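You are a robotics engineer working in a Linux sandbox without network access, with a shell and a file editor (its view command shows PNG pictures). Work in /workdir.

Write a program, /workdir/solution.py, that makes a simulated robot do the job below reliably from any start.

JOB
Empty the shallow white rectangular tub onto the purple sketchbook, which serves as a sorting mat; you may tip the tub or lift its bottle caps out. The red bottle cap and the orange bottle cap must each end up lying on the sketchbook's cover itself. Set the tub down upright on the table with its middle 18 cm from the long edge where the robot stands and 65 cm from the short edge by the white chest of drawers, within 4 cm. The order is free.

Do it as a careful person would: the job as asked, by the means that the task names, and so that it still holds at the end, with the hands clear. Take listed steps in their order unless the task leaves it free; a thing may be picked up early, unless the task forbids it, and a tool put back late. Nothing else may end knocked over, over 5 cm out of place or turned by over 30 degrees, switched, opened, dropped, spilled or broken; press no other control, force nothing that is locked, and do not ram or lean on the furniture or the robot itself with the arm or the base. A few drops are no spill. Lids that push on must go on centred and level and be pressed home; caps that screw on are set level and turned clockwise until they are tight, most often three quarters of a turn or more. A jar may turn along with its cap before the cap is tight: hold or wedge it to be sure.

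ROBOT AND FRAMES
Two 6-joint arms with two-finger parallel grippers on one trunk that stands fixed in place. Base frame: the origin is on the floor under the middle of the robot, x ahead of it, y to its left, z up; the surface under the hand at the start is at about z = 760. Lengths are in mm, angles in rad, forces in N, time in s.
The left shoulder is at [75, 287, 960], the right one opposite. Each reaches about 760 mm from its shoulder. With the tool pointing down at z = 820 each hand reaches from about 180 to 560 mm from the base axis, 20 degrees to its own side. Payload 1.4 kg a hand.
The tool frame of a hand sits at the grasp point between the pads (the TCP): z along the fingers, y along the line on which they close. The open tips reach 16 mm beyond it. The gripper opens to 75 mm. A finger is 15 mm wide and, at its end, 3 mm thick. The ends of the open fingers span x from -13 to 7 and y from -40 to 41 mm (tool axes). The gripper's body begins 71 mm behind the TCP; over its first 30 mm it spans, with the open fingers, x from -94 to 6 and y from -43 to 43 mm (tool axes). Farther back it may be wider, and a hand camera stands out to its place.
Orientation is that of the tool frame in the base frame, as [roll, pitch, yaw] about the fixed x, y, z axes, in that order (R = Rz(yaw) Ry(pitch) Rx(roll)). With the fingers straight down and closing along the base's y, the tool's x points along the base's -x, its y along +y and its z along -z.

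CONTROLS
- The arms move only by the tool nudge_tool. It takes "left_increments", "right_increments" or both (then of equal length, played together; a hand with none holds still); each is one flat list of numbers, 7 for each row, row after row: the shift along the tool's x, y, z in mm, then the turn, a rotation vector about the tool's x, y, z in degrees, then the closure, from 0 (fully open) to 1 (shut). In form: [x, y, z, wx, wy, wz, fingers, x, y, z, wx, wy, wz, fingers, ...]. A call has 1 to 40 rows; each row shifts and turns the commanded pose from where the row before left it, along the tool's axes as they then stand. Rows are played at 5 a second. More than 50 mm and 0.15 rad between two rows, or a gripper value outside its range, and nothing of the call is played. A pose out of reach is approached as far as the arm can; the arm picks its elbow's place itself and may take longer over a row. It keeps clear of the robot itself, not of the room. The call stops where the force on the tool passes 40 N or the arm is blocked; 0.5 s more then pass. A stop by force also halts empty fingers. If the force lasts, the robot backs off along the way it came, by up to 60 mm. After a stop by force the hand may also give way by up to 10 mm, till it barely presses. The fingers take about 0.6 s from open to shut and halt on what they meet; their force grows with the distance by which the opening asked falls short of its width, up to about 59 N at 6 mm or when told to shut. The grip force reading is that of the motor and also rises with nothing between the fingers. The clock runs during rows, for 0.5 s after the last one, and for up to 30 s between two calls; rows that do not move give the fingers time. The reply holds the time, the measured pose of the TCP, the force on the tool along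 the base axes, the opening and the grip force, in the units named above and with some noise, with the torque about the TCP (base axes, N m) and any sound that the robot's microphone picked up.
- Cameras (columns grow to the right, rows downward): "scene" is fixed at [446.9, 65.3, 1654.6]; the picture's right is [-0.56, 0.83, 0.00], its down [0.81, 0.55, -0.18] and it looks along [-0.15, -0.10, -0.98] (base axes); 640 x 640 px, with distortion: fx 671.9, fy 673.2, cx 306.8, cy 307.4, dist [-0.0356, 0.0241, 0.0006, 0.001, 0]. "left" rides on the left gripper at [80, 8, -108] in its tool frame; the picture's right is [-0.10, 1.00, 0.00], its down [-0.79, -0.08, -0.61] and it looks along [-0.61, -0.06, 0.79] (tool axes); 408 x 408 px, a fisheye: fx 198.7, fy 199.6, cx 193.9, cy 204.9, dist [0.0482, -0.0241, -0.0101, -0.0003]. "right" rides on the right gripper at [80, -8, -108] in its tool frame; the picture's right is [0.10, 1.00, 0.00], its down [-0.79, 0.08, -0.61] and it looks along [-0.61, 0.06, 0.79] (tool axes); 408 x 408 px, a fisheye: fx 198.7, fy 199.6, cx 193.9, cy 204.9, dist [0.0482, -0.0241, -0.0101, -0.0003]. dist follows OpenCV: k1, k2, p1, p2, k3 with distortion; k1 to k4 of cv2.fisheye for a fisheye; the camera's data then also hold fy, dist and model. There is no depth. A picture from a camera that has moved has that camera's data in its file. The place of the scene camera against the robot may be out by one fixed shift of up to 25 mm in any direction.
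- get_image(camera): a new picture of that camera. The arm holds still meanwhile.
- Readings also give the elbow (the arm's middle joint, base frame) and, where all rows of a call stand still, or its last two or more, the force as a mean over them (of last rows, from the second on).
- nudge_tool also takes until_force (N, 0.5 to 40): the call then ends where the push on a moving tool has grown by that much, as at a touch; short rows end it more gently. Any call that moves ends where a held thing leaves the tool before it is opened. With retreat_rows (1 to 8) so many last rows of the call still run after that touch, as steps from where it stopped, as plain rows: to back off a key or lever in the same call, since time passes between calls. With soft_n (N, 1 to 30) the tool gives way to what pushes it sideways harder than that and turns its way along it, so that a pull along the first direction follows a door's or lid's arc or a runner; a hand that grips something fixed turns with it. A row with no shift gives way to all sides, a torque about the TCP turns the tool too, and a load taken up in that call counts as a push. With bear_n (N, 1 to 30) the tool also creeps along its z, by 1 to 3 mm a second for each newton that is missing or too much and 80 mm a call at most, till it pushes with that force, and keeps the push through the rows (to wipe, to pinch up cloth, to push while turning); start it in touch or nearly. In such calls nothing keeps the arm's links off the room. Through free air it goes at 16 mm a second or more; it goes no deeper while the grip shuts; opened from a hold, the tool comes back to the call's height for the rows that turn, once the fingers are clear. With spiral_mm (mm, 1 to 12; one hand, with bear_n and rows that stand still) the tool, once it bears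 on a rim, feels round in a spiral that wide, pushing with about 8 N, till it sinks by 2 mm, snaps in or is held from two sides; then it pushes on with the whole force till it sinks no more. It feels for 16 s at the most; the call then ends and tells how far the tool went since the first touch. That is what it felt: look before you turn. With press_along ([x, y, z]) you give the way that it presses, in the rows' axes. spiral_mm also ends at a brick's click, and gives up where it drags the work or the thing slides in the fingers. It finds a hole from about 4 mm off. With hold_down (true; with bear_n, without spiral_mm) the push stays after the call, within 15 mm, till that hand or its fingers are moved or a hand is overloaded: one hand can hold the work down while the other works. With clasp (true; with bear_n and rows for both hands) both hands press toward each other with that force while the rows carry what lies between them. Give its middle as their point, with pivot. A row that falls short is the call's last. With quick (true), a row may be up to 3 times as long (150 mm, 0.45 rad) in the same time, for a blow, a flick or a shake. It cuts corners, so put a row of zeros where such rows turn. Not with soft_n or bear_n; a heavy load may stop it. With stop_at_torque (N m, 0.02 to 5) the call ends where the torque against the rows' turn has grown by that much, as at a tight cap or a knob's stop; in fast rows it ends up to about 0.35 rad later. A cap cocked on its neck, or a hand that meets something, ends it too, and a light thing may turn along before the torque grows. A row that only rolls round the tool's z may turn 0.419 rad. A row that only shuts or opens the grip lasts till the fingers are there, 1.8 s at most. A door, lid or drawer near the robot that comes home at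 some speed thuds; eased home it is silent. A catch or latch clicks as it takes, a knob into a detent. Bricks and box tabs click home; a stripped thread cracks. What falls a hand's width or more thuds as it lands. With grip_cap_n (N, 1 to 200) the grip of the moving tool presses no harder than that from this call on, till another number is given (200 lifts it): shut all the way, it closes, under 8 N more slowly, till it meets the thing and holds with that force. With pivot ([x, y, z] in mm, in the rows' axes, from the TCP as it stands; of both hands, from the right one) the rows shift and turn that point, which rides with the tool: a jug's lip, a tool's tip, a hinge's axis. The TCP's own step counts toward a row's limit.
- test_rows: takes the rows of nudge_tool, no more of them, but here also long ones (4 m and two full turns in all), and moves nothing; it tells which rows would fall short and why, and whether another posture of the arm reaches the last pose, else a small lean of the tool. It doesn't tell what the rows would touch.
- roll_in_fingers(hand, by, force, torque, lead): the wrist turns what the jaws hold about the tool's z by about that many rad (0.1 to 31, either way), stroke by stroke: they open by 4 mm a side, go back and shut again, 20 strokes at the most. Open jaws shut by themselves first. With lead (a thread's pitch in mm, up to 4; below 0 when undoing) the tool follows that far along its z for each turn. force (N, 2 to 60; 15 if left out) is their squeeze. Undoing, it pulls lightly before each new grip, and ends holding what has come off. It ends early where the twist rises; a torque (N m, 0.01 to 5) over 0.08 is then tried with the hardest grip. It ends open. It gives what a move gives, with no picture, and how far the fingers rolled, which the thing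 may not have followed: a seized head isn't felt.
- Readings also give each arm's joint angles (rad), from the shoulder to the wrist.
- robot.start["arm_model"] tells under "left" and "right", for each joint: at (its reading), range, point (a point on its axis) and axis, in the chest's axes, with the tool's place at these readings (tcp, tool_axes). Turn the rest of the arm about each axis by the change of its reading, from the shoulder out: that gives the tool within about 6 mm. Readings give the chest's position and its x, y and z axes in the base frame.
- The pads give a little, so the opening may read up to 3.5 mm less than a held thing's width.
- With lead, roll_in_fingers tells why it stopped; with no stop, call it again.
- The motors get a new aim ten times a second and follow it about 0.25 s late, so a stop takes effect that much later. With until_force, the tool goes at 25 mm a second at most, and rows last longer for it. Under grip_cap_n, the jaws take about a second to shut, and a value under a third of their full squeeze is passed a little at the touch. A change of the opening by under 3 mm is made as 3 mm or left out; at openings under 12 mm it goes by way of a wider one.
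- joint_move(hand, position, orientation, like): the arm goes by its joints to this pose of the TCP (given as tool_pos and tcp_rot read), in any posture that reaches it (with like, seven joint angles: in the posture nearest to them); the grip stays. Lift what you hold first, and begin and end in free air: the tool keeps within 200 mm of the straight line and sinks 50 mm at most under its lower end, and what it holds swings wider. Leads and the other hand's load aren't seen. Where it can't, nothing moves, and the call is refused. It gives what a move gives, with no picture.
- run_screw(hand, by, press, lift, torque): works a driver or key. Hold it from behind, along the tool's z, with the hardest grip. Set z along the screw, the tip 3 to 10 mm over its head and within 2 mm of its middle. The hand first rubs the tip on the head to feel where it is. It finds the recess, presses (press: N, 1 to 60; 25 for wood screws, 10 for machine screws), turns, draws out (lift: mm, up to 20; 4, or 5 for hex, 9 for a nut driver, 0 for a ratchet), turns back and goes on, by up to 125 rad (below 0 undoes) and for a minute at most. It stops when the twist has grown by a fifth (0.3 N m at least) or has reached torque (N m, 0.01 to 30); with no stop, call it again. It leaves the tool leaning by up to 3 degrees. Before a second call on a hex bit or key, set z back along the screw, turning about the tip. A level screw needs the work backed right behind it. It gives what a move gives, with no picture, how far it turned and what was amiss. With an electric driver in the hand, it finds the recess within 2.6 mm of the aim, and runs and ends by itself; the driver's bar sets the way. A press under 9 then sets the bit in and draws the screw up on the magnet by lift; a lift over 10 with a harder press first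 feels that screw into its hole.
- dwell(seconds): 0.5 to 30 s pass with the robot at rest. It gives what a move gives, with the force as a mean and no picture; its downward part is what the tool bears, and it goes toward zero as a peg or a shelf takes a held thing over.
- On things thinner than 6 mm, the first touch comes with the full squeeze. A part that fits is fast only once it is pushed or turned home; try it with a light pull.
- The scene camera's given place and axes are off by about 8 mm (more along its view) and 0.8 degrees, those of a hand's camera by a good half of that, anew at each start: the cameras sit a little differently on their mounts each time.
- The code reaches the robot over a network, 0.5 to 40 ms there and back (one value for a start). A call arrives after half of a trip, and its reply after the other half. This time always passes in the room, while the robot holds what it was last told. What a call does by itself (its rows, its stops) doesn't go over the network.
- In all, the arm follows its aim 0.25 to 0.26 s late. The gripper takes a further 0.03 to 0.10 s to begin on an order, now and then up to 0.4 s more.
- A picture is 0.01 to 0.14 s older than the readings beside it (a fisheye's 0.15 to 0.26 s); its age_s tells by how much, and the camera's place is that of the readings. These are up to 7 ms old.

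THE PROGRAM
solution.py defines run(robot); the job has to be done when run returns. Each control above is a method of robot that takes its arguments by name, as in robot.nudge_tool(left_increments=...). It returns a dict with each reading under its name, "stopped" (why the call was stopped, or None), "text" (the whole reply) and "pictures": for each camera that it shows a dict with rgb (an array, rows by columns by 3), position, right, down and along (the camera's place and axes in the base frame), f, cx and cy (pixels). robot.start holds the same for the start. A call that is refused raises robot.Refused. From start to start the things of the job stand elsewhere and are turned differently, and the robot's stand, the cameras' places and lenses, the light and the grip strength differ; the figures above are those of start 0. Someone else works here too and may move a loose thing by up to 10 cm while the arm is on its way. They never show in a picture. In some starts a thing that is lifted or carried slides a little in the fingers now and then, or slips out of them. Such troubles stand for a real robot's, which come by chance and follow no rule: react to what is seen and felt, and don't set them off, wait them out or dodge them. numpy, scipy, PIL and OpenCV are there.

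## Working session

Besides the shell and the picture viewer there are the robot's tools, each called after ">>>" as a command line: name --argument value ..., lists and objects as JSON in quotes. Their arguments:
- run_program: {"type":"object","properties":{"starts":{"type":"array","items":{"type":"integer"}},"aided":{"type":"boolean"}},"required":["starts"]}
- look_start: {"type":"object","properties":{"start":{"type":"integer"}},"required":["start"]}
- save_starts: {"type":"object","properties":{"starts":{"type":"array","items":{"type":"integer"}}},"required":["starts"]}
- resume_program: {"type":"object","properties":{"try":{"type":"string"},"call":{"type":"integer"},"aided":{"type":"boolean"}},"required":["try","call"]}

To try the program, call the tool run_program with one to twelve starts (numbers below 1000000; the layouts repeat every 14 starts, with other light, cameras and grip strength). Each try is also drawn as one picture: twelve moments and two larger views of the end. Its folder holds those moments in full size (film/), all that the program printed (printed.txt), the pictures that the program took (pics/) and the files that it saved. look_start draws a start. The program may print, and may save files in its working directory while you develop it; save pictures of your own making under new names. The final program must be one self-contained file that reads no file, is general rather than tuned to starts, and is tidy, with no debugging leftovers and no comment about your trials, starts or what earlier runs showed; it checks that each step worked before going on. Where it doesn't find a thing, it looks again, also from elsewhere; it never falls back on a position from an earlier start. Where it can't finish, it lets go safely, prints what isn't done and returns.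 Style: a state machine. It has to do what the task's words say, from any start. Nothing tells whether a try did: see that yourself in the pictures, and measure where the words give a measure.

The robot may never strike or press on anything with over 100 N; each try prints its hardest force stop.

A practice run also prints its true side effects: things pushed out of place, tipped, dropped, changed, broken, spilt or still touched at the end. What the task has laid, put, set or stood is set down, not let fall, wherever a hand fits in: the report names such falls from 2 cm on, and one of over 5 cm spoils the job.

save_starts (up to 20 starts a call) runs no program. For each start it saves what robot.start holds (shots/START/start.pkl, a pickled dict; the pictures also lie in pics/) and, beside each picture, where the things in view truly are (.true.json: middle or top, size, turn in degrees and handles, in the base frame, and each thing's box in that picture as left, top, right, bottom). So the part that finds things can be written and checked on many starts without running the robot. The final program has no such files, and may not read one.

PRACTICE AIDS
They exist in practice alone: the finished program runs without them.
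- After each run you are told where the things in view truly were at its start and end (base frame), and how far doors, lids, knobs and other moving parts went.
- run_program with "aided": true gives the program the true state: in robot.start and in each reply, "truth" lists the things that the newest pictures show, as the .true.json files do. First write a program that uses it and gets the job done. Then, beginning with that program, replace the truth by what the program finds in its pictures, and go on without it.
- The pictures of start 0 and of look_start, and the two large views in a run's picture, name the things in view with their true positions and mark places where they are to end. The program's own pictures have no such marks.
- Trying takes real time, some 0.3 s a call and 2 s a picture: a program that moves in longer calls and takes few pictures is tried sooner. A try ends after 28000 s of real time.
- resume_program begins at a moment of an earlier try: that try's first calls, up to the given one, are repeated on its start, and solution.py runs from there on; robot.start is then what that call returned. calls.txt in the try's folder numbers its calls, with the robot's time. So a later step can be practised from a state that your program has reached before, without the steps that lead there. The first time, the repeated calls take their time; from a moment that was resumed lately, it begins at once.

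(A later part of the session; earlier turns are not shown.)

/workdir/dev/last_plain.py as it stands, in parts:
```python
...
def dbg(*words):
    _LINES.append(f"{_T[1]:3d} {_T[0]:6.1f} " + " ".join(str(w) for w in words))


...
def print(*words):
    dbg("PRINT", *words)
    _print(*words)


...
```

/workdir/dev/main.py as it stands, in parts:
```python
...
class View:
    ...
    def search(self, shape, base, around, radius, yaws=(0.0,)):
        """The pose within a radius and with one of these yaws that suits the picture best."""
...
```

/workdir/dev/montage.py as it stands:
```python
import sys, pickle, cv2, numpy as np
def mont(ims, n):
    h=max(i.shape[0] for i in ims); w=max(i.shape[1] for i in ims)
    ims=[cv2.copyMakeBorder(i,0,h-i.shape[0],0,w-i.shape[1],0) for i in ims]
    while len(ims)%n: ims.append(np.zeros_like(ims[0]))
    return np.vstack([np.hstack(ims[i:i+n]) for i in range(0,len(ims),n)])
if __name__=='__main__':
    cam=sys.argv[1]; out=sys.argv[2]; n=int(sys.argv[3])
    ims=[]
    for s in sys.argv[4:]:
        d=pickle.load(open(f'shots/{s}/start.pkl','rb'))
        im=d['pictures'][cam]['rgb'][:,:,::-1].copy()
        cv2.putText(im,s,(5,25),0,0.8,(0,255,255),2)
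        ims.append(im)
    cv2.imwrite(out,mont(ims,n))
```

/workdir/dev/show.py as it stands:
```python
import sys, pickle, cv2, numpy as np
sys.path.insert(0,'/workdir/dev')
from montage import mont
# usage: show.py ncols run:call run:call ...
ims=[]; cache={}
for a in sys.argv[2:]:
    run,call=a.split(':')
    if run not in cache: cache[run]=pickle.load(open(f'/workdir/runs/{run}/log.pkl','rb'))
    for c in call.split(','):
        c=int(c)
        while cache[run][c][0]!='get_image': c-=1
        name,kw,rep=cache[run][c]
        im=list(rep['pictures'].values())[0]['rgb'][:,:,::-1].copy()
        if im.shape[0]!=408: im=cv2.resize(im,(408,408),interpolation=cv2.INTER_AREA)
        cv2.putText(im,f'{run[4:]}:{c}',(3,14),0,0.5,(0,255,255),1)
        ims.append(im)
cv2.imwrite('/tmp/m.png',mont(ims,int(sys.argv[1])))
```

```bash
cd /workdir; grep -E '^ *(6[3-9]|7[0-9]) ' runs/018_start8/dbg.txt | cut -c1-170; grep -E '^ *(5[5-9]|6[0-5]) ' runs/018_start12/dbg.txt | cut -c1-170;  python3 dev/show.py 3 018_start12:55,59,65 018_start12:111,149 018_start8:74
```

```text
 63   75.8        l aim [ 452.7 -162.7  779.4] read-aim [ 3.4 -4.2  5.2] tip 760.9 open 42.0 F [-7.7, 7.9, 1.6]
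 64   75.8 touch -1.1 offset [ 1.3  2.1 -0.9]
 65   78.0        l aim [ 452.7 -162.7  779.4] read-aim [ 1.6 -2.6  5.5] tip 762.3 open 29.2 F [-3.2, 2.9, -0.2]
 65   78.0 -- CARRY_CAP
 66   79.5        l aim [ 454.3 -165.3  824.6] read-aim [-1.8  1.6 -8.1] tip 793.8 open 29.2 F [-2.0, 1.7, -1.3]
 67   80.5        l aim [ 456.1 -166.9  832.8] read-aim [ 0.7 -1.1  3.5] tip 813.7 open 29.2 F [-3.3, 3.9, -0.1]
 68   81.6        l aim [ 453.6 -164.2  821.1] read-aim [ -2.8   1.9 -10.2] tip 788.2 open 29.2 F [4.1, -3.8, -1.1]
 69   82.7        l aim [ 457.1 -167.2  834.8] read-aim [ 1.2 -2.  10.4] tip 822.6 open 29.2 F [-7.1, 7.0, 0.3]
 70   83.8        l aim [ 453.1 -163.3  814.2] read-aim [ -3.    2.3 -11.9] tip 779.6 open 29.2 F [5.8, -6.5, -1.3]
 70   83.8    laying True [555.  78.] -24 35
 71   88.0        l aim [548.9  80.6 824.7] read-aim [-3.2 -2.1 -7.7] tip 794.3 open 29.2 F [5.7, -3.3, -1.9]
 72   88.9        l aim [552.   82.6 832.3] read-aim [ -5.   -1.6 -11.7] tip 797.9 open 29.2 F [0.3, -0.1, -2.2]
 73   89.8        l aim [553.9  82.2 836.4] read-aim [ -4.5  -2.  -11.5] tip 802.2 open 29.2 F [0.2, -0.4, -3.6]
 74   89.8    measured True [('sketchbook', [610.6, 55.5], 2, 760.0, '')] [-2.6  2.1  0. ] -5.5
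 74   89.8 -- LAY_CAP
 75   92.5        l aim [553.9  82.2 791.7] read-aim [ 0.5 -3.6  7.5] tip 776.6 open 29.2 F [-0.9, 0.0, 1.6]
 76   93.4        l aim [553.9  82.2 787.7] read-aim [ 0.7 -3.6  8.4] tip 773.5 open 29.2 F [0.3, -1.0, 1.7]
 77   94.4        l aim [553.9  82.2 783.7] read-aim [ 1.6 -3.9 10. ] tip 771.1 open 29.2 F [-0.5, -1.7, 2.3]
 78   95.3        l aim [553.9  82.2 779.7] read-aim [ 2.8 -4.5 13.6] tip 770.8 open 29.2 F [-1.2, 0.1, 3.5]
 79   96.2        l aim [553.9  82.2 788.3] read-aim [ 3.  -4.3  5.8] tip 771.6 open 29.2 F [-1.6, -0.8, 0.6]
 79   96.2 laid red cap [563.  74. 779.] touch -1.4 margin 54.0
 55   68.2    measured True [('tub', [406.7, -207.6], 90, 760.0, ''), ('red cap', [399.3, -171.1], 0, 762.0, ''), ('orange cap', [408.3, -232.7], 0, 762.0, '')] [-0.6 -4.
 55   68.2 -- GRIP_CAP
 56   69.8        l aim [ 399.3 -164.2  824.9] read-aim [ 0.2 -0.1  1. ] tip 811.0 open 48.0 F [0.5, -0.3, 0.3]
 57   70.7        l aim [ 399.1 -164.1  819.9] read-aim [ 0.7 -1.1  2.9] tip 807.9 open 48.0 F [0.5, -1.4, 0.3]
 58   72.0        l aim [ 399.3 -164.2  788.9] read-aim [ 1.9 -2.2  8.5] tip 782.5 open 48.0 F [1.9, -1.6, 1.8]
 60   73.0        l aim [ 410.  -159.9  788.9] read-aim [-1.7 -1.   2.7] tip 776.7 open 48.0 F [-5.7, 4.7, 0.3]
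 61   74.3        l aim [ 410.  -159.9  772.9] read-aim [ 1.8 -3.2 10.4] tip 768.4 open 48.0 F [-0.7, -0.3, 1.5]
 62   75.2        l aim [ 410.  -159.9  768.9] read-aim [ 1.6 -2.   7.7] tip 761.7 open 48.0 F [-0.2, -0.5, 2.2]
 63   76.2        l aim [ 410.  -159.9  764.9] read-aim [ 2.8 -3.3 11.2] tip 761.2 open 48.0 F [-1.9, 0.8, 1.6]
 64   77.1        l aim [ 410.  -159.9  771.1] read-aim [ 2.8 -3.2  5.2] tip 761.4 open 48.0 F [-2.5, 1.7, 0.9]
 65   77.1 PRINT GRIP_CAP: the red cap isn't between the fingers
 65   77.1 -- LET_GO
```

View /tmp/m.png

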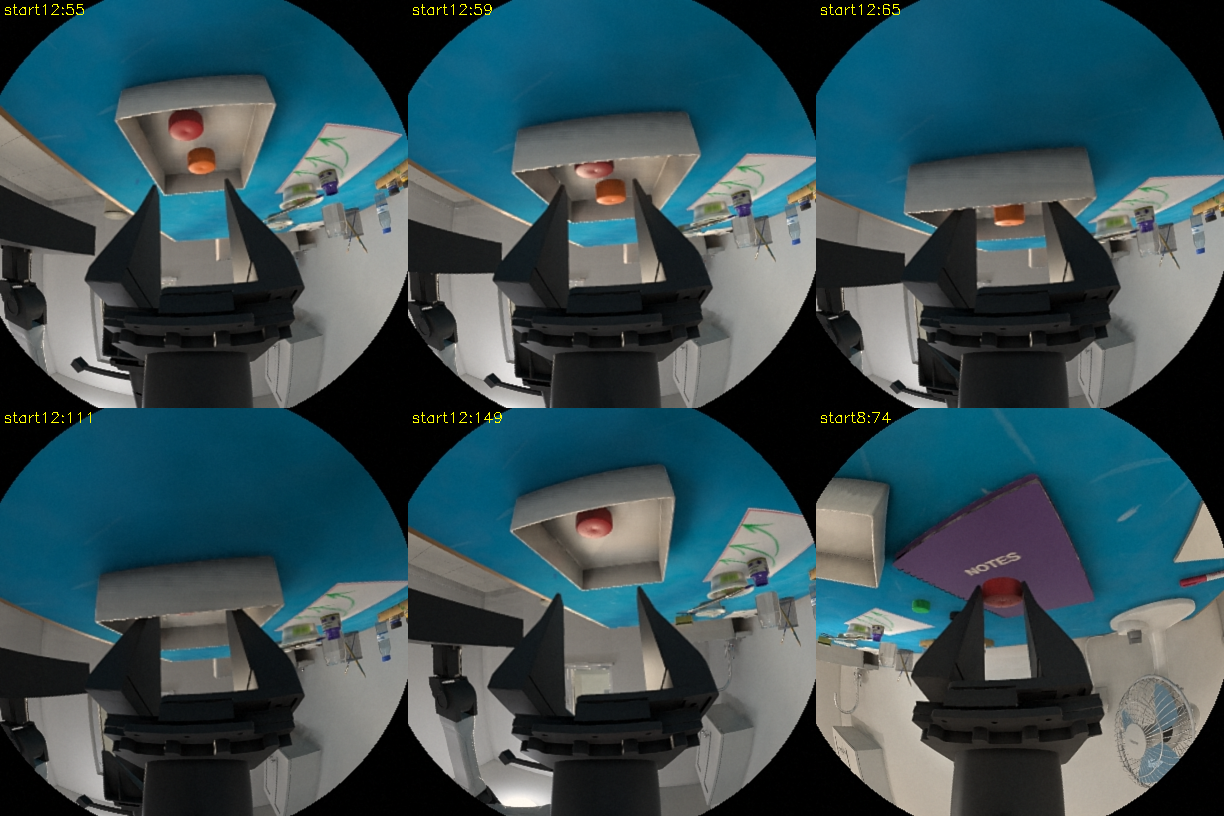

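```bash
cd /workdir; cat > /tmp/s.py <<'EOF'
import pickle,glob,re,numpy as np
rows=[]
for f in sorted(glob.glob('runs/0[01]*/dbg.txt')):
    if re.search('00[2-7]',f): continue
    prev={}; state=''
    for l in open(f):
        m=re.match(r' *(\d+) +([\d.]+) +([lr]) aim \[(.*?)\] read-aim \[(.*?)\] tip ([\d.]+)',l)
        if '-- ' in l: state=l.split('-- ')[1].strip()
        if not m: continue
        aim=np.array(m[4].split(),float); d=np.array(m[5].split(),float); s=m[3]
        if s in prev:
            pa,pd=prev[s]; sh=aim-pa; n=np.linalg.norm(sh); mv=aim+d-pa-pd
            reach=np.hypot(aim[0]-60,aim[1]-(300 if s=='l' else -300))
            if 3<n<25 and float(m[6])>785: rows.append((n,mv@sh/n,reach,f,m[1],state,sh.round(),mv.round()))
        prev[s]=aim,d
a=np.array([r[:3] for r in rows])
for lo,hi in((0,400),(400,480),(480,540),(540,700)):
    for n0,n1 in((3,6),(6,12),(12,25)):
        q=a[(a[:,2]>=lo)&(a[:,2]<hi)&(a[:,0]>=n0)&(a[:,0]<n1)]
        if len(q): print(lo,hi,n0,n1,len(q),np.percentile(q[:,1]/q[:,0],[0,10,50,90,100]).round(2))
print([r[2:] for r in rows if r[1]-r[0]>8][:14])
EOF
python3 /tmp/s.py
echo; for f in runs/00[89]*/dbg.txt runs/01[4-7]*/dbg.txt; do awk '/ aim /{for(i=1;i<=NF;i++) if($i=="tip") t=$(i+1); if(w){printf "%s ", t; w=0}} /   laying/{printf "%s>", t; w=1}' $f; done; echo
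```

```text
0 400 3 6 176 [-0.16  0.13  1.07  1.59  2.01]
0 400 6 12 324 [0.2  0.48 0.95 1.27 1.59]
0 400 12 25 54 [0.07 0.3  0.9  1.07 1.25]
400 480 3 6 115 [-0.14  0.01  0.69  1.63  2.79]
400 480 6 12 260 [0.06 0.52 0.98 1.37 2.27]
400 480 12 25 77 [0.22 0.6  0.98 1.17 1.49]
480 540 3 6 128 [-1.66  0.02  0.94  2.5   4.13]
480 540 6 12 189 [-0.18  0.61  1.27  2.28  3.6 ]
480 540 12 25 113 [0.01 0.57 1.38 2.19 2.78]
540 700 3 6 41 [-0.17  0.14  1.15  2.23  3.29]
540 700 6 12 65 [-1.09  0.64  1.32  2.4   3.08]
540 700 12 25 61 [0.01 0.93 1.93 2.33 2.73]
[(np.float64(498.5080240076382), 'runs/008_start10/dbg.txt', '80', 'LAY_CAP', array([ 4., -0.,  8.]), array([ 7., -1., 16.])), (np.float64(512.5286333464697), 'runs/008_start11/dbg.txt', '50', 'LAY_CAP', array([ 3., -0.,  9.]), array([ 7., -1., 17.])), (np.float64(521.3938338722467), 'runs/008_start11/dbg.txt', '84', 'LAY_CAP', array([ 5., -1.,  7.]), array([11., -4., 23.])), (np.float64(514.4155227051377), 'runs/008_start11/dbg.txt', '85', 'LAY_CAP', array([ -6.,   4., -16.]), array([-12.,   6., -34.])), (np.float64(520.8617858895007), 'runs/008_start11/dbg.txt', '86', 'LAY_CAP', array([ 6., -3., 18.]), array([10., -4., 32.])), (np.float64(516.8930256832646), 'runs/008_start11/dbg.txt', '87', 'LAY_CAP', array([ -4.,   1., -14.]), array([ -6.,   3., -26.])), (np.float64(517.4938453740295), 'runs/008_start11/dbg.txt', '89', 'SURVEY', array([ 4., -1.,  7.]), array([ 6., -2., 16.])), (np.float64(527.8766617307494), 'runs/008_start12/dbg.txt', '55', 'SURVEY', array([11., -2.,  9.]), array([18., -5., 23.])), (np.float64(520.8442761517113), 'runs/008_start12/dbg.txt', '56', 'SURVEY', array([ -7.,   2., -15.]), array([-17.,   5., -33.])), (np.float64(504.10559409710976), 'runs/008_start13/dbg.txt', '52', 'LAY_CAP', array([-2.,  1.,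 -4.]), array([ -6.,   2., -13.])), (np.float64(508.67656718193734), 'runs/008_start13/dbg.txt', '55', 'LAY_CAP', array([1., 0., 8.]), array([ 4., -1., 18.])), (np.float64(530.712963851459), 'runs/008_start13/dbg.txt', '81', 'LAY_CAP', array([-2.,  2., -6.]), array([ -6.,   3., -15.])), (np.float64(534.7675569815357), 'runs/008_start13/dbg.txt', '82', 'LAY_CAP', array([ 4., -1.,  9.]), array([ 6., -3., 18.])), (np.float64(531.8248771917313), 'runs/008_start13/dbg.txt', '83', 'LAY_CAP', array([-3.,  1., -9.]), array([ -9.,   3., -26.]))]

802.7>805.3 800.2>805.8 802.2>805.3 804.7>806.0 802.9>807.0 807.0>799.9 803.3>805.1 803.9>804.3 801.8>808.2 803.0>808.1 802.1>805.9 802.8>805.5 801.7>805.2 803.8>806.0 802.8>806.1 803.6>806.5 801.9>804.2 801.0>805.7 805.7>806.1 803.3>806.6 803.0>808.0 802.5>807.3 801.2>806.0 803.4>796.5 796.5>797.4 780.3>797.8 802.1>808.7 803.8>806.5 801.7>806.1 803.5>806.6 802.5>805.3 801.9>805.4 802.0>806.1 800.7>807.2 802.7>805.6 800.5>805.6 805.6>804.5 803.2>804.3 799.2>808.9 808.9>795.6 802.7>806.3 803.2>806.1 802.6>804.8 802.8>804.3 804.3>803.0 800.6>807.0 807.0>795.1 802.0>804.9 789.2>799.3 799.3>799.3 799.3>799.3 799.3>799.0 788.6>801.6 799.7>806.6 803.0>807.2 802.0>813.4 801.7>816.3 803.5>808.9 802.8>807.7 800.7>808.9 801.7>808.9 802.1>809.0 801.6>808.1 803.6>806.6 802.7>808.1 801.6>803.4 800.6>805.1 
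```

```bash
cd /workdir && wc -l dev/main.py && sed -n 1,420p dev/main.py
```

```text
1153 dev/main.py
"""Empty the white tub onto the purple sketchbook and set the tub down at its place.

The scene camera finds the things roughly. The hand cameras, calibrated on the fingertips,
measure them closely and also show how the hand is truly tilted. Each cap is lifted out and
laid on the cover; then the tub is pinched by a wall and carried to the place that is measured
from the table's edges. Lengths are in mm, angles in rad, places in the robot's base frame.
"""
from copy import copy
from dataclasses import dataclass, replace
from enum import Enum, auto
from functools import lru_cache
from itertools import product

import cv2
import numpy as np
from scipy.optimize import least_squares
from scipy.spatial.transform import Rotation

# The table. The chest of drawers stands by the short edge on the robot's left.
TABLE_Z = 760.0
TABLE_TRIM = 12.0           # width of the wooden border round the blue top
FROM_LONG_EDGE = 180.0
FROM_SHORT_EDGE = 650.0
TUB_TOLERANCE = 16.0        # as measured; the rest of the 40 allowed is for errors of measuring

# The gripper, in tool axes.
FINGERTIP = np.array([7.0, 0.0, 16.0])      # the corner of the tips that the hand camera sees
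PAD = np.array([0.0, 0.0, 12.0])            # the middle of the pads' lowest part
CAMERA = np.array([80.0, 0.0, -108.0])
FULL_OPENING = 75.0

# Heights of the fingertips.
HOVER_Z = TABLE_Z + 58
TRAVEL_Z = TABLE_Z + 55
CARRY_Z = TABLE_Z + 42      # a cap just clears the tub's rim
PINCH_Z = TABLE_Z + 10
TUB_LIFT = 20.0

# Speeds (mm/s), grips (N) and gaps.
FAST, CARRYING, SLOW, GENTLE = 170.0, 80.0, 60.0, 30.0
ROW_TIME, ROW_TURN = 0.2, 0.1
CAP_GRIP, TUB_GRIP = 14.0, 22.0
PINCH_OPENING = 34.0
RELEASE_GAP = 16.0
DRAG = 32.0
ROOM = 12.0                 # a gap that is wide enough
CLEAR_OF_TRUNK = 170.0      # the least x for a hand or its camera
LEANS = tuple(np.radians([0, 8, 15, 22, 29, 35]))
YAWS = np.radians(np.arange(-120, 121, 10))
BEST_LEAN = np.radians(15)

# Places for the left hand; the right one's are mirrored.
PARKING = ((260, 340, 950), (240, 450, 980))
LOOKOUTS = ((300, 150, 960), (430, 170, 960), (400, 330, 960))
CALIBRATION_PLACES = ((320, 330), (370, 290), (320, 250), (380, 370))
WORK_AREA = np.array([480.0, 0.0])

MAX_TRIES = 10
MAX_SETBACKS = 24

# How far a hand may truly be tilted and raised against its readings, and tilts to start from.
TILT_DOUBT, HEIGHT_DOUBT = 0.07, 5.0
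TRIAL_TILTS = ((0, 0, 0), (0.12, 0, 0), (-0.12, 0, 0), (0, 0.12, 0), (0, -0.12, 0))

UP = np.array([0.0, 0.0, 1.0])
GRAZING = 0.36              # slope of a line of sight below which colours and places mislead


def turn(vector):
    """The rotation matrix of a rotation vector."""
    return cv2.Rodrigues(np.asarray(vector, float))[0]


def turn_vector(matrix):
    return Rotation.from_matrix(matrix).as_rotvec()


def heading(angle):
    return np.array([np.cos(angle), np.sin(angle)])


def at_height(xy, z):
    xy = np.asarray(xy, float)
    return np.concatenate([xy, np.full(xy.shape[:-1] + (1,), z)], axis=-1)


def apart(a, b):
    """The level distance between two places."""
    return float(np.hypot(a[0] - b[0], a[1] - b[1]))


def square_grid(half, step):
    count = int(np.ceil(half / step))
    ticks = np.arange(-count, count + 1) * step
    return np.stack(np.meshgrid(ticks, ticks, indexing="ij"), axis=-1)


# ---------------------------------------------------------------------------- the things

@dataclass(frozen=True)
class Shape:
    name: str
    length: float
    width: float
    height: float
    colour: str
    against: tuple          # colours that show where the thing is not
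    coloured_from: float    # height from which it has its colour
    is_round: bool = False


TUB = Shape("tub", 150, 105, 30, "pale", ("blue", "purple"), 0)
BOOK = Shape("sketchbook", 210, 148, 13, "purple", ("blue", "pale"), 13)
RED = Shape("red cap", 30, 30, 12, "red", ("blue", "purple", "pale"), 0, True)
ORANGE = Shape("orange cap", 31, 31, 17, "orange", ("blue", "purple", "pale"), 0, True)
CAPS = (RED, ORANGE)
SHAPES = (TUB, BOOK, *CAPS)
TUB_WALL = 2.0
LEAST_SEEN = {TUB: 0.35, BOOK: 0.35, RED: 0.65, ORANGE: 0.65}


@dataclass(frozen=True)
class Thing:
    shape: Shape
    xy: np.ndarray
    yaw: float = 0.0        # direction of its length, or of the axis of a cap on its side
    base: float = TABLE_Z
    on_side: bool = False

    @property
    def top(self):
        return self.base + (self.shape.width if self.on_side else self.shape.height)

    @property
    def axes(self):
        return np.array([heading(self.yaw), heading(self.yaw + np.pi / 2)])

    def distance(self, xy, z=None):
        """How far places lie outside the footprint, or the section at height z; below zero inside."""
        offset = np.asarray(xy)[..., :2] - self.xy
        half = [self.shape.length / 2, self.shape.width / 2]
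        if self.on_side:
            half = [self.shape.height / 2, half[1] if z is None else np.sqrt(abs((z - self.base) * (self.top - z)))]
        elif self.shape.is_round:
            return np.linalg.norm(offset, axis=-1) - half[1]
        beyond = np.abs(offset @ self.axes.T) - half
        return np.linalg.norm(np.maximum(beyond, 0), axis=-1) + np.minimum(beyond.max(axis=-1), 0)

    def room(self, xy, start):
        """How far places lie from the footprint's edge, on the side of it where `start` is."""
        return self.distance(xy) * np.sign(self.distance(start))

    def spans(self):
        """The yaws with which a hand can take a cap, each with the width between the fingers."""
        if not self.on_side:
            return [(yaw, self.shape.width) for yaw in YAWS]
        yaws = (self.yaw + np.arange(4) * np.pi / 2 + np.pi) % (2 * np.pi) - np.pi
        return [(yaw, span) for yaw, span in zip(yaws, (self.shape.width, self.shape.height) * 2) if abs(yaw) < 2.4]

    def miss(self, origin, rays):
        """How far rays pass outside the coloured body; zero for those that graze it."""
        levels = np.unique(np.linspace(self.base + self.shape.coloured_from, self.top, 15 if self.on_side else 7))
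        return np.min([self.distance(meet_level(origin, rays, z), z) for z in levels], axis=0)


def meet_level(origin, rays, z):
    return origin[:2] + rays[..., :2] * (z - origin[2]) / np.minimum(rays[..., 2:], -0.02)


# ---------------------------------------------------------------------------- seeing

def colour_masks(rgb):
    """The masks of the colours, and for each thing's colour the two that meet at its outline."""
    smooth = cv2.GaussianBlur(rgb.astype(np.float32) / 255, (0, 0), 0.7)
    hue, saturation, value = cv2.split(cv2.cvtColor(smooth, cv2.COLOR_RGB2HSV))
    bluish = (hue > 178) & (hue < 225) & (saturation > 0.5)
    table = value[bluish & (value > 0.08)]
    value = value / (np.median(table) if table.size else 0.5)
    lit = value > 0.2
    blue = lit & bluish
    purple = lit & (hue > 245) & (hue < 325) & (saturation > 0.22) & (saturation < 0.7)
    pale = (value > 0.52) & (saturation < 0.42) & ~purple
    reddish = lit & ((hue > 340) | (hue < 8)) & (saturation > 0.35)
    orangish = lit & (hue >= 8) & (hue < 36) & (saturation > 0.45)
    pages = cv2.dilate(purple.astype(np.uint8), np.ones((17, 17))) > 0
    masks = {"blue": blue, "purple": purple, "pale": pale,
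             "red": reddish & (saturation > 0.45), "orange": orangish & (saturation > 0.56),
             "wood": lit & (hue > 15) & (hue < 50) & (saturation > 0.3)}
    outlines = {"purple": (purple, blue | pale), "pale": (pale & ~pages, blue),
                "red": (reddish, ~reddish), "orange": (orangish, ~orangish)}
    return masks, outlines


def border(inner, outer, gap=3.5):
    """The pixels, to half a pixel, where one mask gives way to another."""
    to_inner, to_outer = (cv2.distanceTransform((~mask).astype(np.uint8), cv2.DIST_L2, 5)
                          for mask in (inner, outer))
    side, near = to_inner < to_outer, to_inner + to_outer <= gap
    across = np.argwhere((side[:, 1:] != side[:, :-1]) & near[:, 1:] & near[:, :-1]) + [0, 0.5]
    along = np.argwhere((side[1:] != side[:-1]) & near[1:] & near[:-1]) + [0.5, 0]
    return np.vstack([across, along])[:, ::-1]


class View:
    """A picture, its colours and the pose of the camera that took it. `offset` corrects the
    camera's given place; `hand` is the TCP of the hand that carries it."""

    def __init__(self, picture, offset, hand=None):
        self.rgb = picture["rgb"]
        axes = np.column_stack([picture["right"], picture["down"], picture["along"]])
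        self.position = self.read_position = np.array(picture["position"]) + offset
        self.axes = self.read_axes = Rotation.from_matrix(axes).as_matrix()
        self.hand, self.tilt, self.rise = hand, np.zeros(3), 0.0
        self.fisheye = picture.get("model") == "fisheye"
        self.dist = np.array(picture.get("dist", np.zeros(5)), float)
        self.lens = np.array([[picture["f"], 0, picture["cx"]],
                              [0, picture.get("fy", picture["f"]), picture["cy"]], [0, 0, 1]])
        self.masks, outlines = colour_masks(self.rgb)
        self.borders = {colour: self.rays(border(*pair)) @ self.axes for colour, pair in outlines.items()}

    def corrected(self, tilt, rise):
        """The view as it is if the hand is truly tilted (a rotation vector) and raised so much."""
        view, rotation = copy(self), turn(tilt)
        view.tilt, view.rise = np.array(tilt, float), rise
        view.position = self.hand + rotation @ (self.read_position - self.hand) + rise * UP
        view.axes = rotation @ self.read_axes
        return view

    def pixels(self, points):
        """Where points show in the picture; far outside it for those out of view."""
        x, y, depth = np.moveaxis((points - self.position) @ self.axes, -1, 0)
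        ahead = np.hypot(x, y) < 2.5 * depth
        x, y = (np.where(ahead, v / np.maximum(depth, 1e-6), 0) for v in (x, y))
        k, r2 = self.dist, x * x + y * y + 1e-12
        if self.fisheye:
            angle = np.arctan(np.sqrt(r2))
            scale = angle * np.polyval([*k[::-1], 1], angle ** 2) / np.sqrt(r2)
            x, y = x * scale, y * scale
        else:
            scale = np.polyval([k[4], k[1], k[0], 1], r2)
            x, y = (x * scale + 2 * k[2] * x * y + k[3] * (r2 + 2 * x * x),
                    y * scale + 2 * k[3] * x * y + k[2] * (r2 + 2 * y * y))
        pixels = np.stack([x, y], axis=-1) * np.diag(self.lens)[:2] + self.lens[:2, 2]
        return np.where(ahead[..., None], pixels, -1e3)

    def rays(self, pixels):
        if len(pixels) == 0:
            return np.zeros((0, 3))
        undistort = cv2.fisheye.undistortPoints if self.fisheye else cv2.undistortPoints
        flat = undistort(np.array(pixels, float).reshape(-1, 1, 2), self.lens, self.dist)
        rays = at_height(flat.reshape(-1, 2), 1.0) @ self.axes.T
        return rays / np.linalg.norm(rays, axis=1, keepdims=True)

    def evidence(self, shape, grid, z):
        """For a grid of places: 1 where the thing may be, -1 where it isn't, 0 where it is hidden."""
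        votes = self.masks[shape.colour].astype(np.float32) - np.any([self.masks[c] for c in shape.against], axis=0)
        steep = np.linalg.norm(grid - self.position[:2], axis=-1) < (self.position[2] - z) / GRAZING
        return cv2.remap(votes, self.pixels(at_height(grid, z)).astype(np.float32), None, cv2.INTER_LINEAR) * steep

    def search(self, shape, base, around, radius, yaws=(0.0,)):
        """The pose within a radius and with one of these yaws that suits the picture best."""
        step, rim = max(2.0, shape.width / 32), shape.width / 5
        half = np.hypot(shape.length, shape.width) / 2 + rim
        grid, patch = square_grid(radius + half, step), square_grid(half, step)
        if shape.is_round:              # a cap on its side fills only a part of its circle
            evidence = np.maximum(self.evidence(shape, grid + around, base + shape.height / 2), 0)
        else:
            evidence = np.minimum(*(self.evidence(shape, grid + around, base + z)
                                    for z in (shape.coloured_from, shape.height)))
        away = np.linalg.norm(grid, axis=-1) / radius
        handicap = np.where(away > 1, 9.0, 0.15 * away)
        best, found = -np.inf, None
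        for yaw in yaws:
            distance = Thing(shape, np.zeros(2), yaw).distance(patch)
            kernel = np.where(distance < 0, 1.0, -1.0 * (distance < rim)) / np.sum(distance < 0)
            score = cv2.filter2D(evidence, -1, kernel, borderType=cv2.BORDER_CONSTANT) - handicap
            peak = np.unravel_index(np.argmax(score), score.shape)
            if score[peak] > best:
                best, found = score[peak], Thing(shape, around + grid[peak], yaw, base)
        return found

    def silhouette(self, thing):
        """For places in and round a thing: the evidence, and how far outside it they show."""
        shape = thing.shape
        grid = thing.xy + square_grid(shape.length + shape.height, shape.width / 30)
        z = (thing.base + shape.coloured_from + thing.top) / 2
        return self.evidence(shape, grid, z), thing.miss(self.position, at_height(grid, z) - self.position)

    def agreement(self, thing):
        """The share of a thing that is seen, and the share that the picture contradicts."""
        evidence, miss = self.silhouette(thing)
        inside, around = evidence[miss < -2], evidence[(miss > 3) & (miss < thing.shape.width / 4)]
        return np.mean(inside > 0.5), max(np.mean(inside < -0.5), np.mean(around > 0.5))

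    def overlap(self, thing):
        """How well a thing's silhouette and its colour cover each other, from 0 to 1."""
        evidence, miss = self.silhouette(thing)
        inside, coloured = (miss < 0) & (evidence != 0), evidence > 0
        return np.sum(inside & coloured) / max(1, np.sum(inside | coloured))

    def outline(self, thing, within):
        """Rays through the thing's outline, with the pixels that a mm makes on each."""
        rays = self.borders[thing.shape.colour] @ self.axes.T
        steep = rays[:, 2] < -(GRAZING / 2 if thing.shape.is_round else GRAZING)
        rays = rays[steep & (np.abs(thing.miss(self.position, rays)) < within)]
        if thing.shape.is_round and not thing.on_side:      # a wall of the tub may hide the near side
            reach = np.linalg.norm(meet_level(self.position, rays, thing.top) - self.position[:2], axis=1)
            rays = rays[reach > apart(thing.xy, self.position) - thing.shape.width / 6]
        return rays, self.lens[0, 0] * np.abs(rays[:, 2]) ** 1.5 / (self.position[2] - thing.top)

    def fit(self, thing, free=0):
        """Fit a thing to its outline, and with it the first `free` of the hand's two tilts and
        its height. Returns the thing and the view that goes with it."""
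        hand = np.array([*self.tilt[:2], self.rise])
        doubt = np.array([30, 30, 0.3, TILT_DOUBT, TILT_DOUBT, HEIGHT_DOUBT])[:3 + free]
        x = np.r_[0, 0, 0, hand[:free]]

        def posed(x):
            roll, pitch, rise = *x[3:], *hand[free:]
            view = self.corrected([roll, pitch, 0], rise) if free else self
            return replace(thing, xy=thing.xy + x[:2], yaw=thing.yaw + x[2]), view

        for within, softness in ((22.0, 6.0), (14.0, 3.0), (7.0, 1.5)):
            moved, view = posed(x)
            rays, scale = view.outline(moved, within)
            stride = max(1, len(rays) // 200)
            rays, scale = rays[::stride] @ view.axes, scale[::stride]

            def residuals(x):
                moved, view = posed(x)
                error = moved.miss(view.position, rays @ view.axes.T) * scale / softness
                return np.r_[x / doubt, 0.5 * softness * np.sign(error) * np.sqrt(np.log1p(error ** 2))]

            x = least_squares(residuals, x, x_scale=doubt, max_nfev=25).x
        return posed(x)

    def attitude(self, cap):
        """The cap as it lies: flat, or on its side if that suits the picture clearly better."""
        flat, _ = self.fit(cap)
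        sideways = max((self.fit(replace(cap, yaw=yaw, on_side=True))[0] for yaw in np.arange(4) * np.pi / 4),
                       key=self.overlap)
        return sideways if self.overlap(sideways) > self.overlap(flat) + 0.06 else flat

    def confirms(self, thing):
        seen, contradicted = self.agreement(thing)
        return seen > LEAST_SEEN[thing.shape] and contradicted < 0.2

    def support(self, thing):
        """How many pixels of the outline lie where the thing has it."""
        rays, scale = self.outline(thing, 7.0)
        return np.sum(np.abs(thing.miss(self.position, rays)) * scale < 1.5)

    def table_edge(self, outward, near):
        """The place on a table edge that is nearest to `near`, or None if the edge isn't seen.
        `outward` is roughly the direction in which the edge faces."""
        rays = self.rays(border(self.masks["blue"], self.masks["wood"], gap=5.0))
        points = meet_level(self.position, rays[rays[:, 2] < -0.35], TABLE_Z)
        if len(points) < 40:
            return None
        votes = []
        for angle in outward + np.radians(np.arange(-30, 30.1, 0.5)):
            offsets = np.sort(points @ heading(angle))
            counts = np.searchsorted(offsets, offsets + 8) - np.arange(len(offsets))
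            votes.append((counts.max(), angle, offsets[counts.argmax()] + 4))
        _, angle, offset = max(votes)
        points = points[np.abs(points @ heading(angle) - offset) < 6]
        middle = points.mean(axis=0)
        along, normal = np.linalg.svd(points - middle, full_matrices=False)[2]
        if len(points) < 40 or np.ptp(np.percentile(points @ along, [10, 90])) < 80:
            return None
        normal = normal * np.sign(normal @ heading(outward))
        return middle + along * ((near - middle) @ along) + normal * TABLE_TRIM

    def fingertip(self, expected):
        """The pixel of a fingertip's point, or None unless it shows clearly against the table."""
        left, top = np.round(expected).astype(int) - 22
        window = np.s_[top:top + 52, left:left + 44]
        blue = cv2.GaussianBlur(self.rgb[window][..., 2].astype(np.float32), (0, 0), 0.6)
        blue = cv2.resize(blue, None, fx=4, fy=4, interpolation=cv2.INTER_CUBIC)
        dark = blue < (np.percentile(blue, 3) + np.median(blue[:88])) / 2
        count, labels, stats, _ = cv2.connectedComponentsWithStats(dark.astype(np.uint8))
        if count < 2:
            return None
        rows, columns = np.nonzero(labels == 1 + np.argmax(stats[1:, cv2.CC_STAT_AREA]))
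        point = columns[rows < rows.min() + 12]
        tip = np.array([left + (point.mean() + 0.5) / 4 - 0.5, top + rows.min() / 4 - 0.5])
        column, row = np.round(tip).astype(int)
        clear = self.masks["blue"][row - 7:row - 2, column - 6:column + 7].mean() > 0.9
        return tip if clear and np.ptp(point) < 36 else None


# ---------------------------------------------------------------------------- the arms

class Setback(Exception):
    """A step didn't work out."""


def tool_rotation(yaw, lean):
    """Fingers down, leaning forward by `lean`, with `yaw` as the forward direction."""
    return turn([0, 0, yaw]) @ turn([0, -lean, 0]) @ np.diag([-1.0, 1.0, -1.0])


@lru_cache
def hand_points(opening):
    """Points on the fingers and under the camera, in tool axes."""
    fingers = [(x, side * (opening / 2 + y), FINGERTIP[2] - up)
               for up in range(0, 45, 7)
               for x in np.linspace(FINGERTIP[0], -4 - 1.05 * up, 5)
               for y in (0, 3 + 0.2 * up) for side in (-1, 1)]
    return np.vstack([fingers, CAMERA + np.array([[18, -20, 8], [18, 20, 8]])])


class Chain:
    """An arm's joints, to tell which poses it reaches with room to spare."""

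    def __init__(self, start, side):
        model = start["arm_model"][side]
        chest, origin = np.array(start["chest axes"]).T, np.array(start["chest position"])
        used = [i for i, axis in enumerate(model["axis"]) if any(axis)]
        self.at = np.array(model["at"])[used]
```

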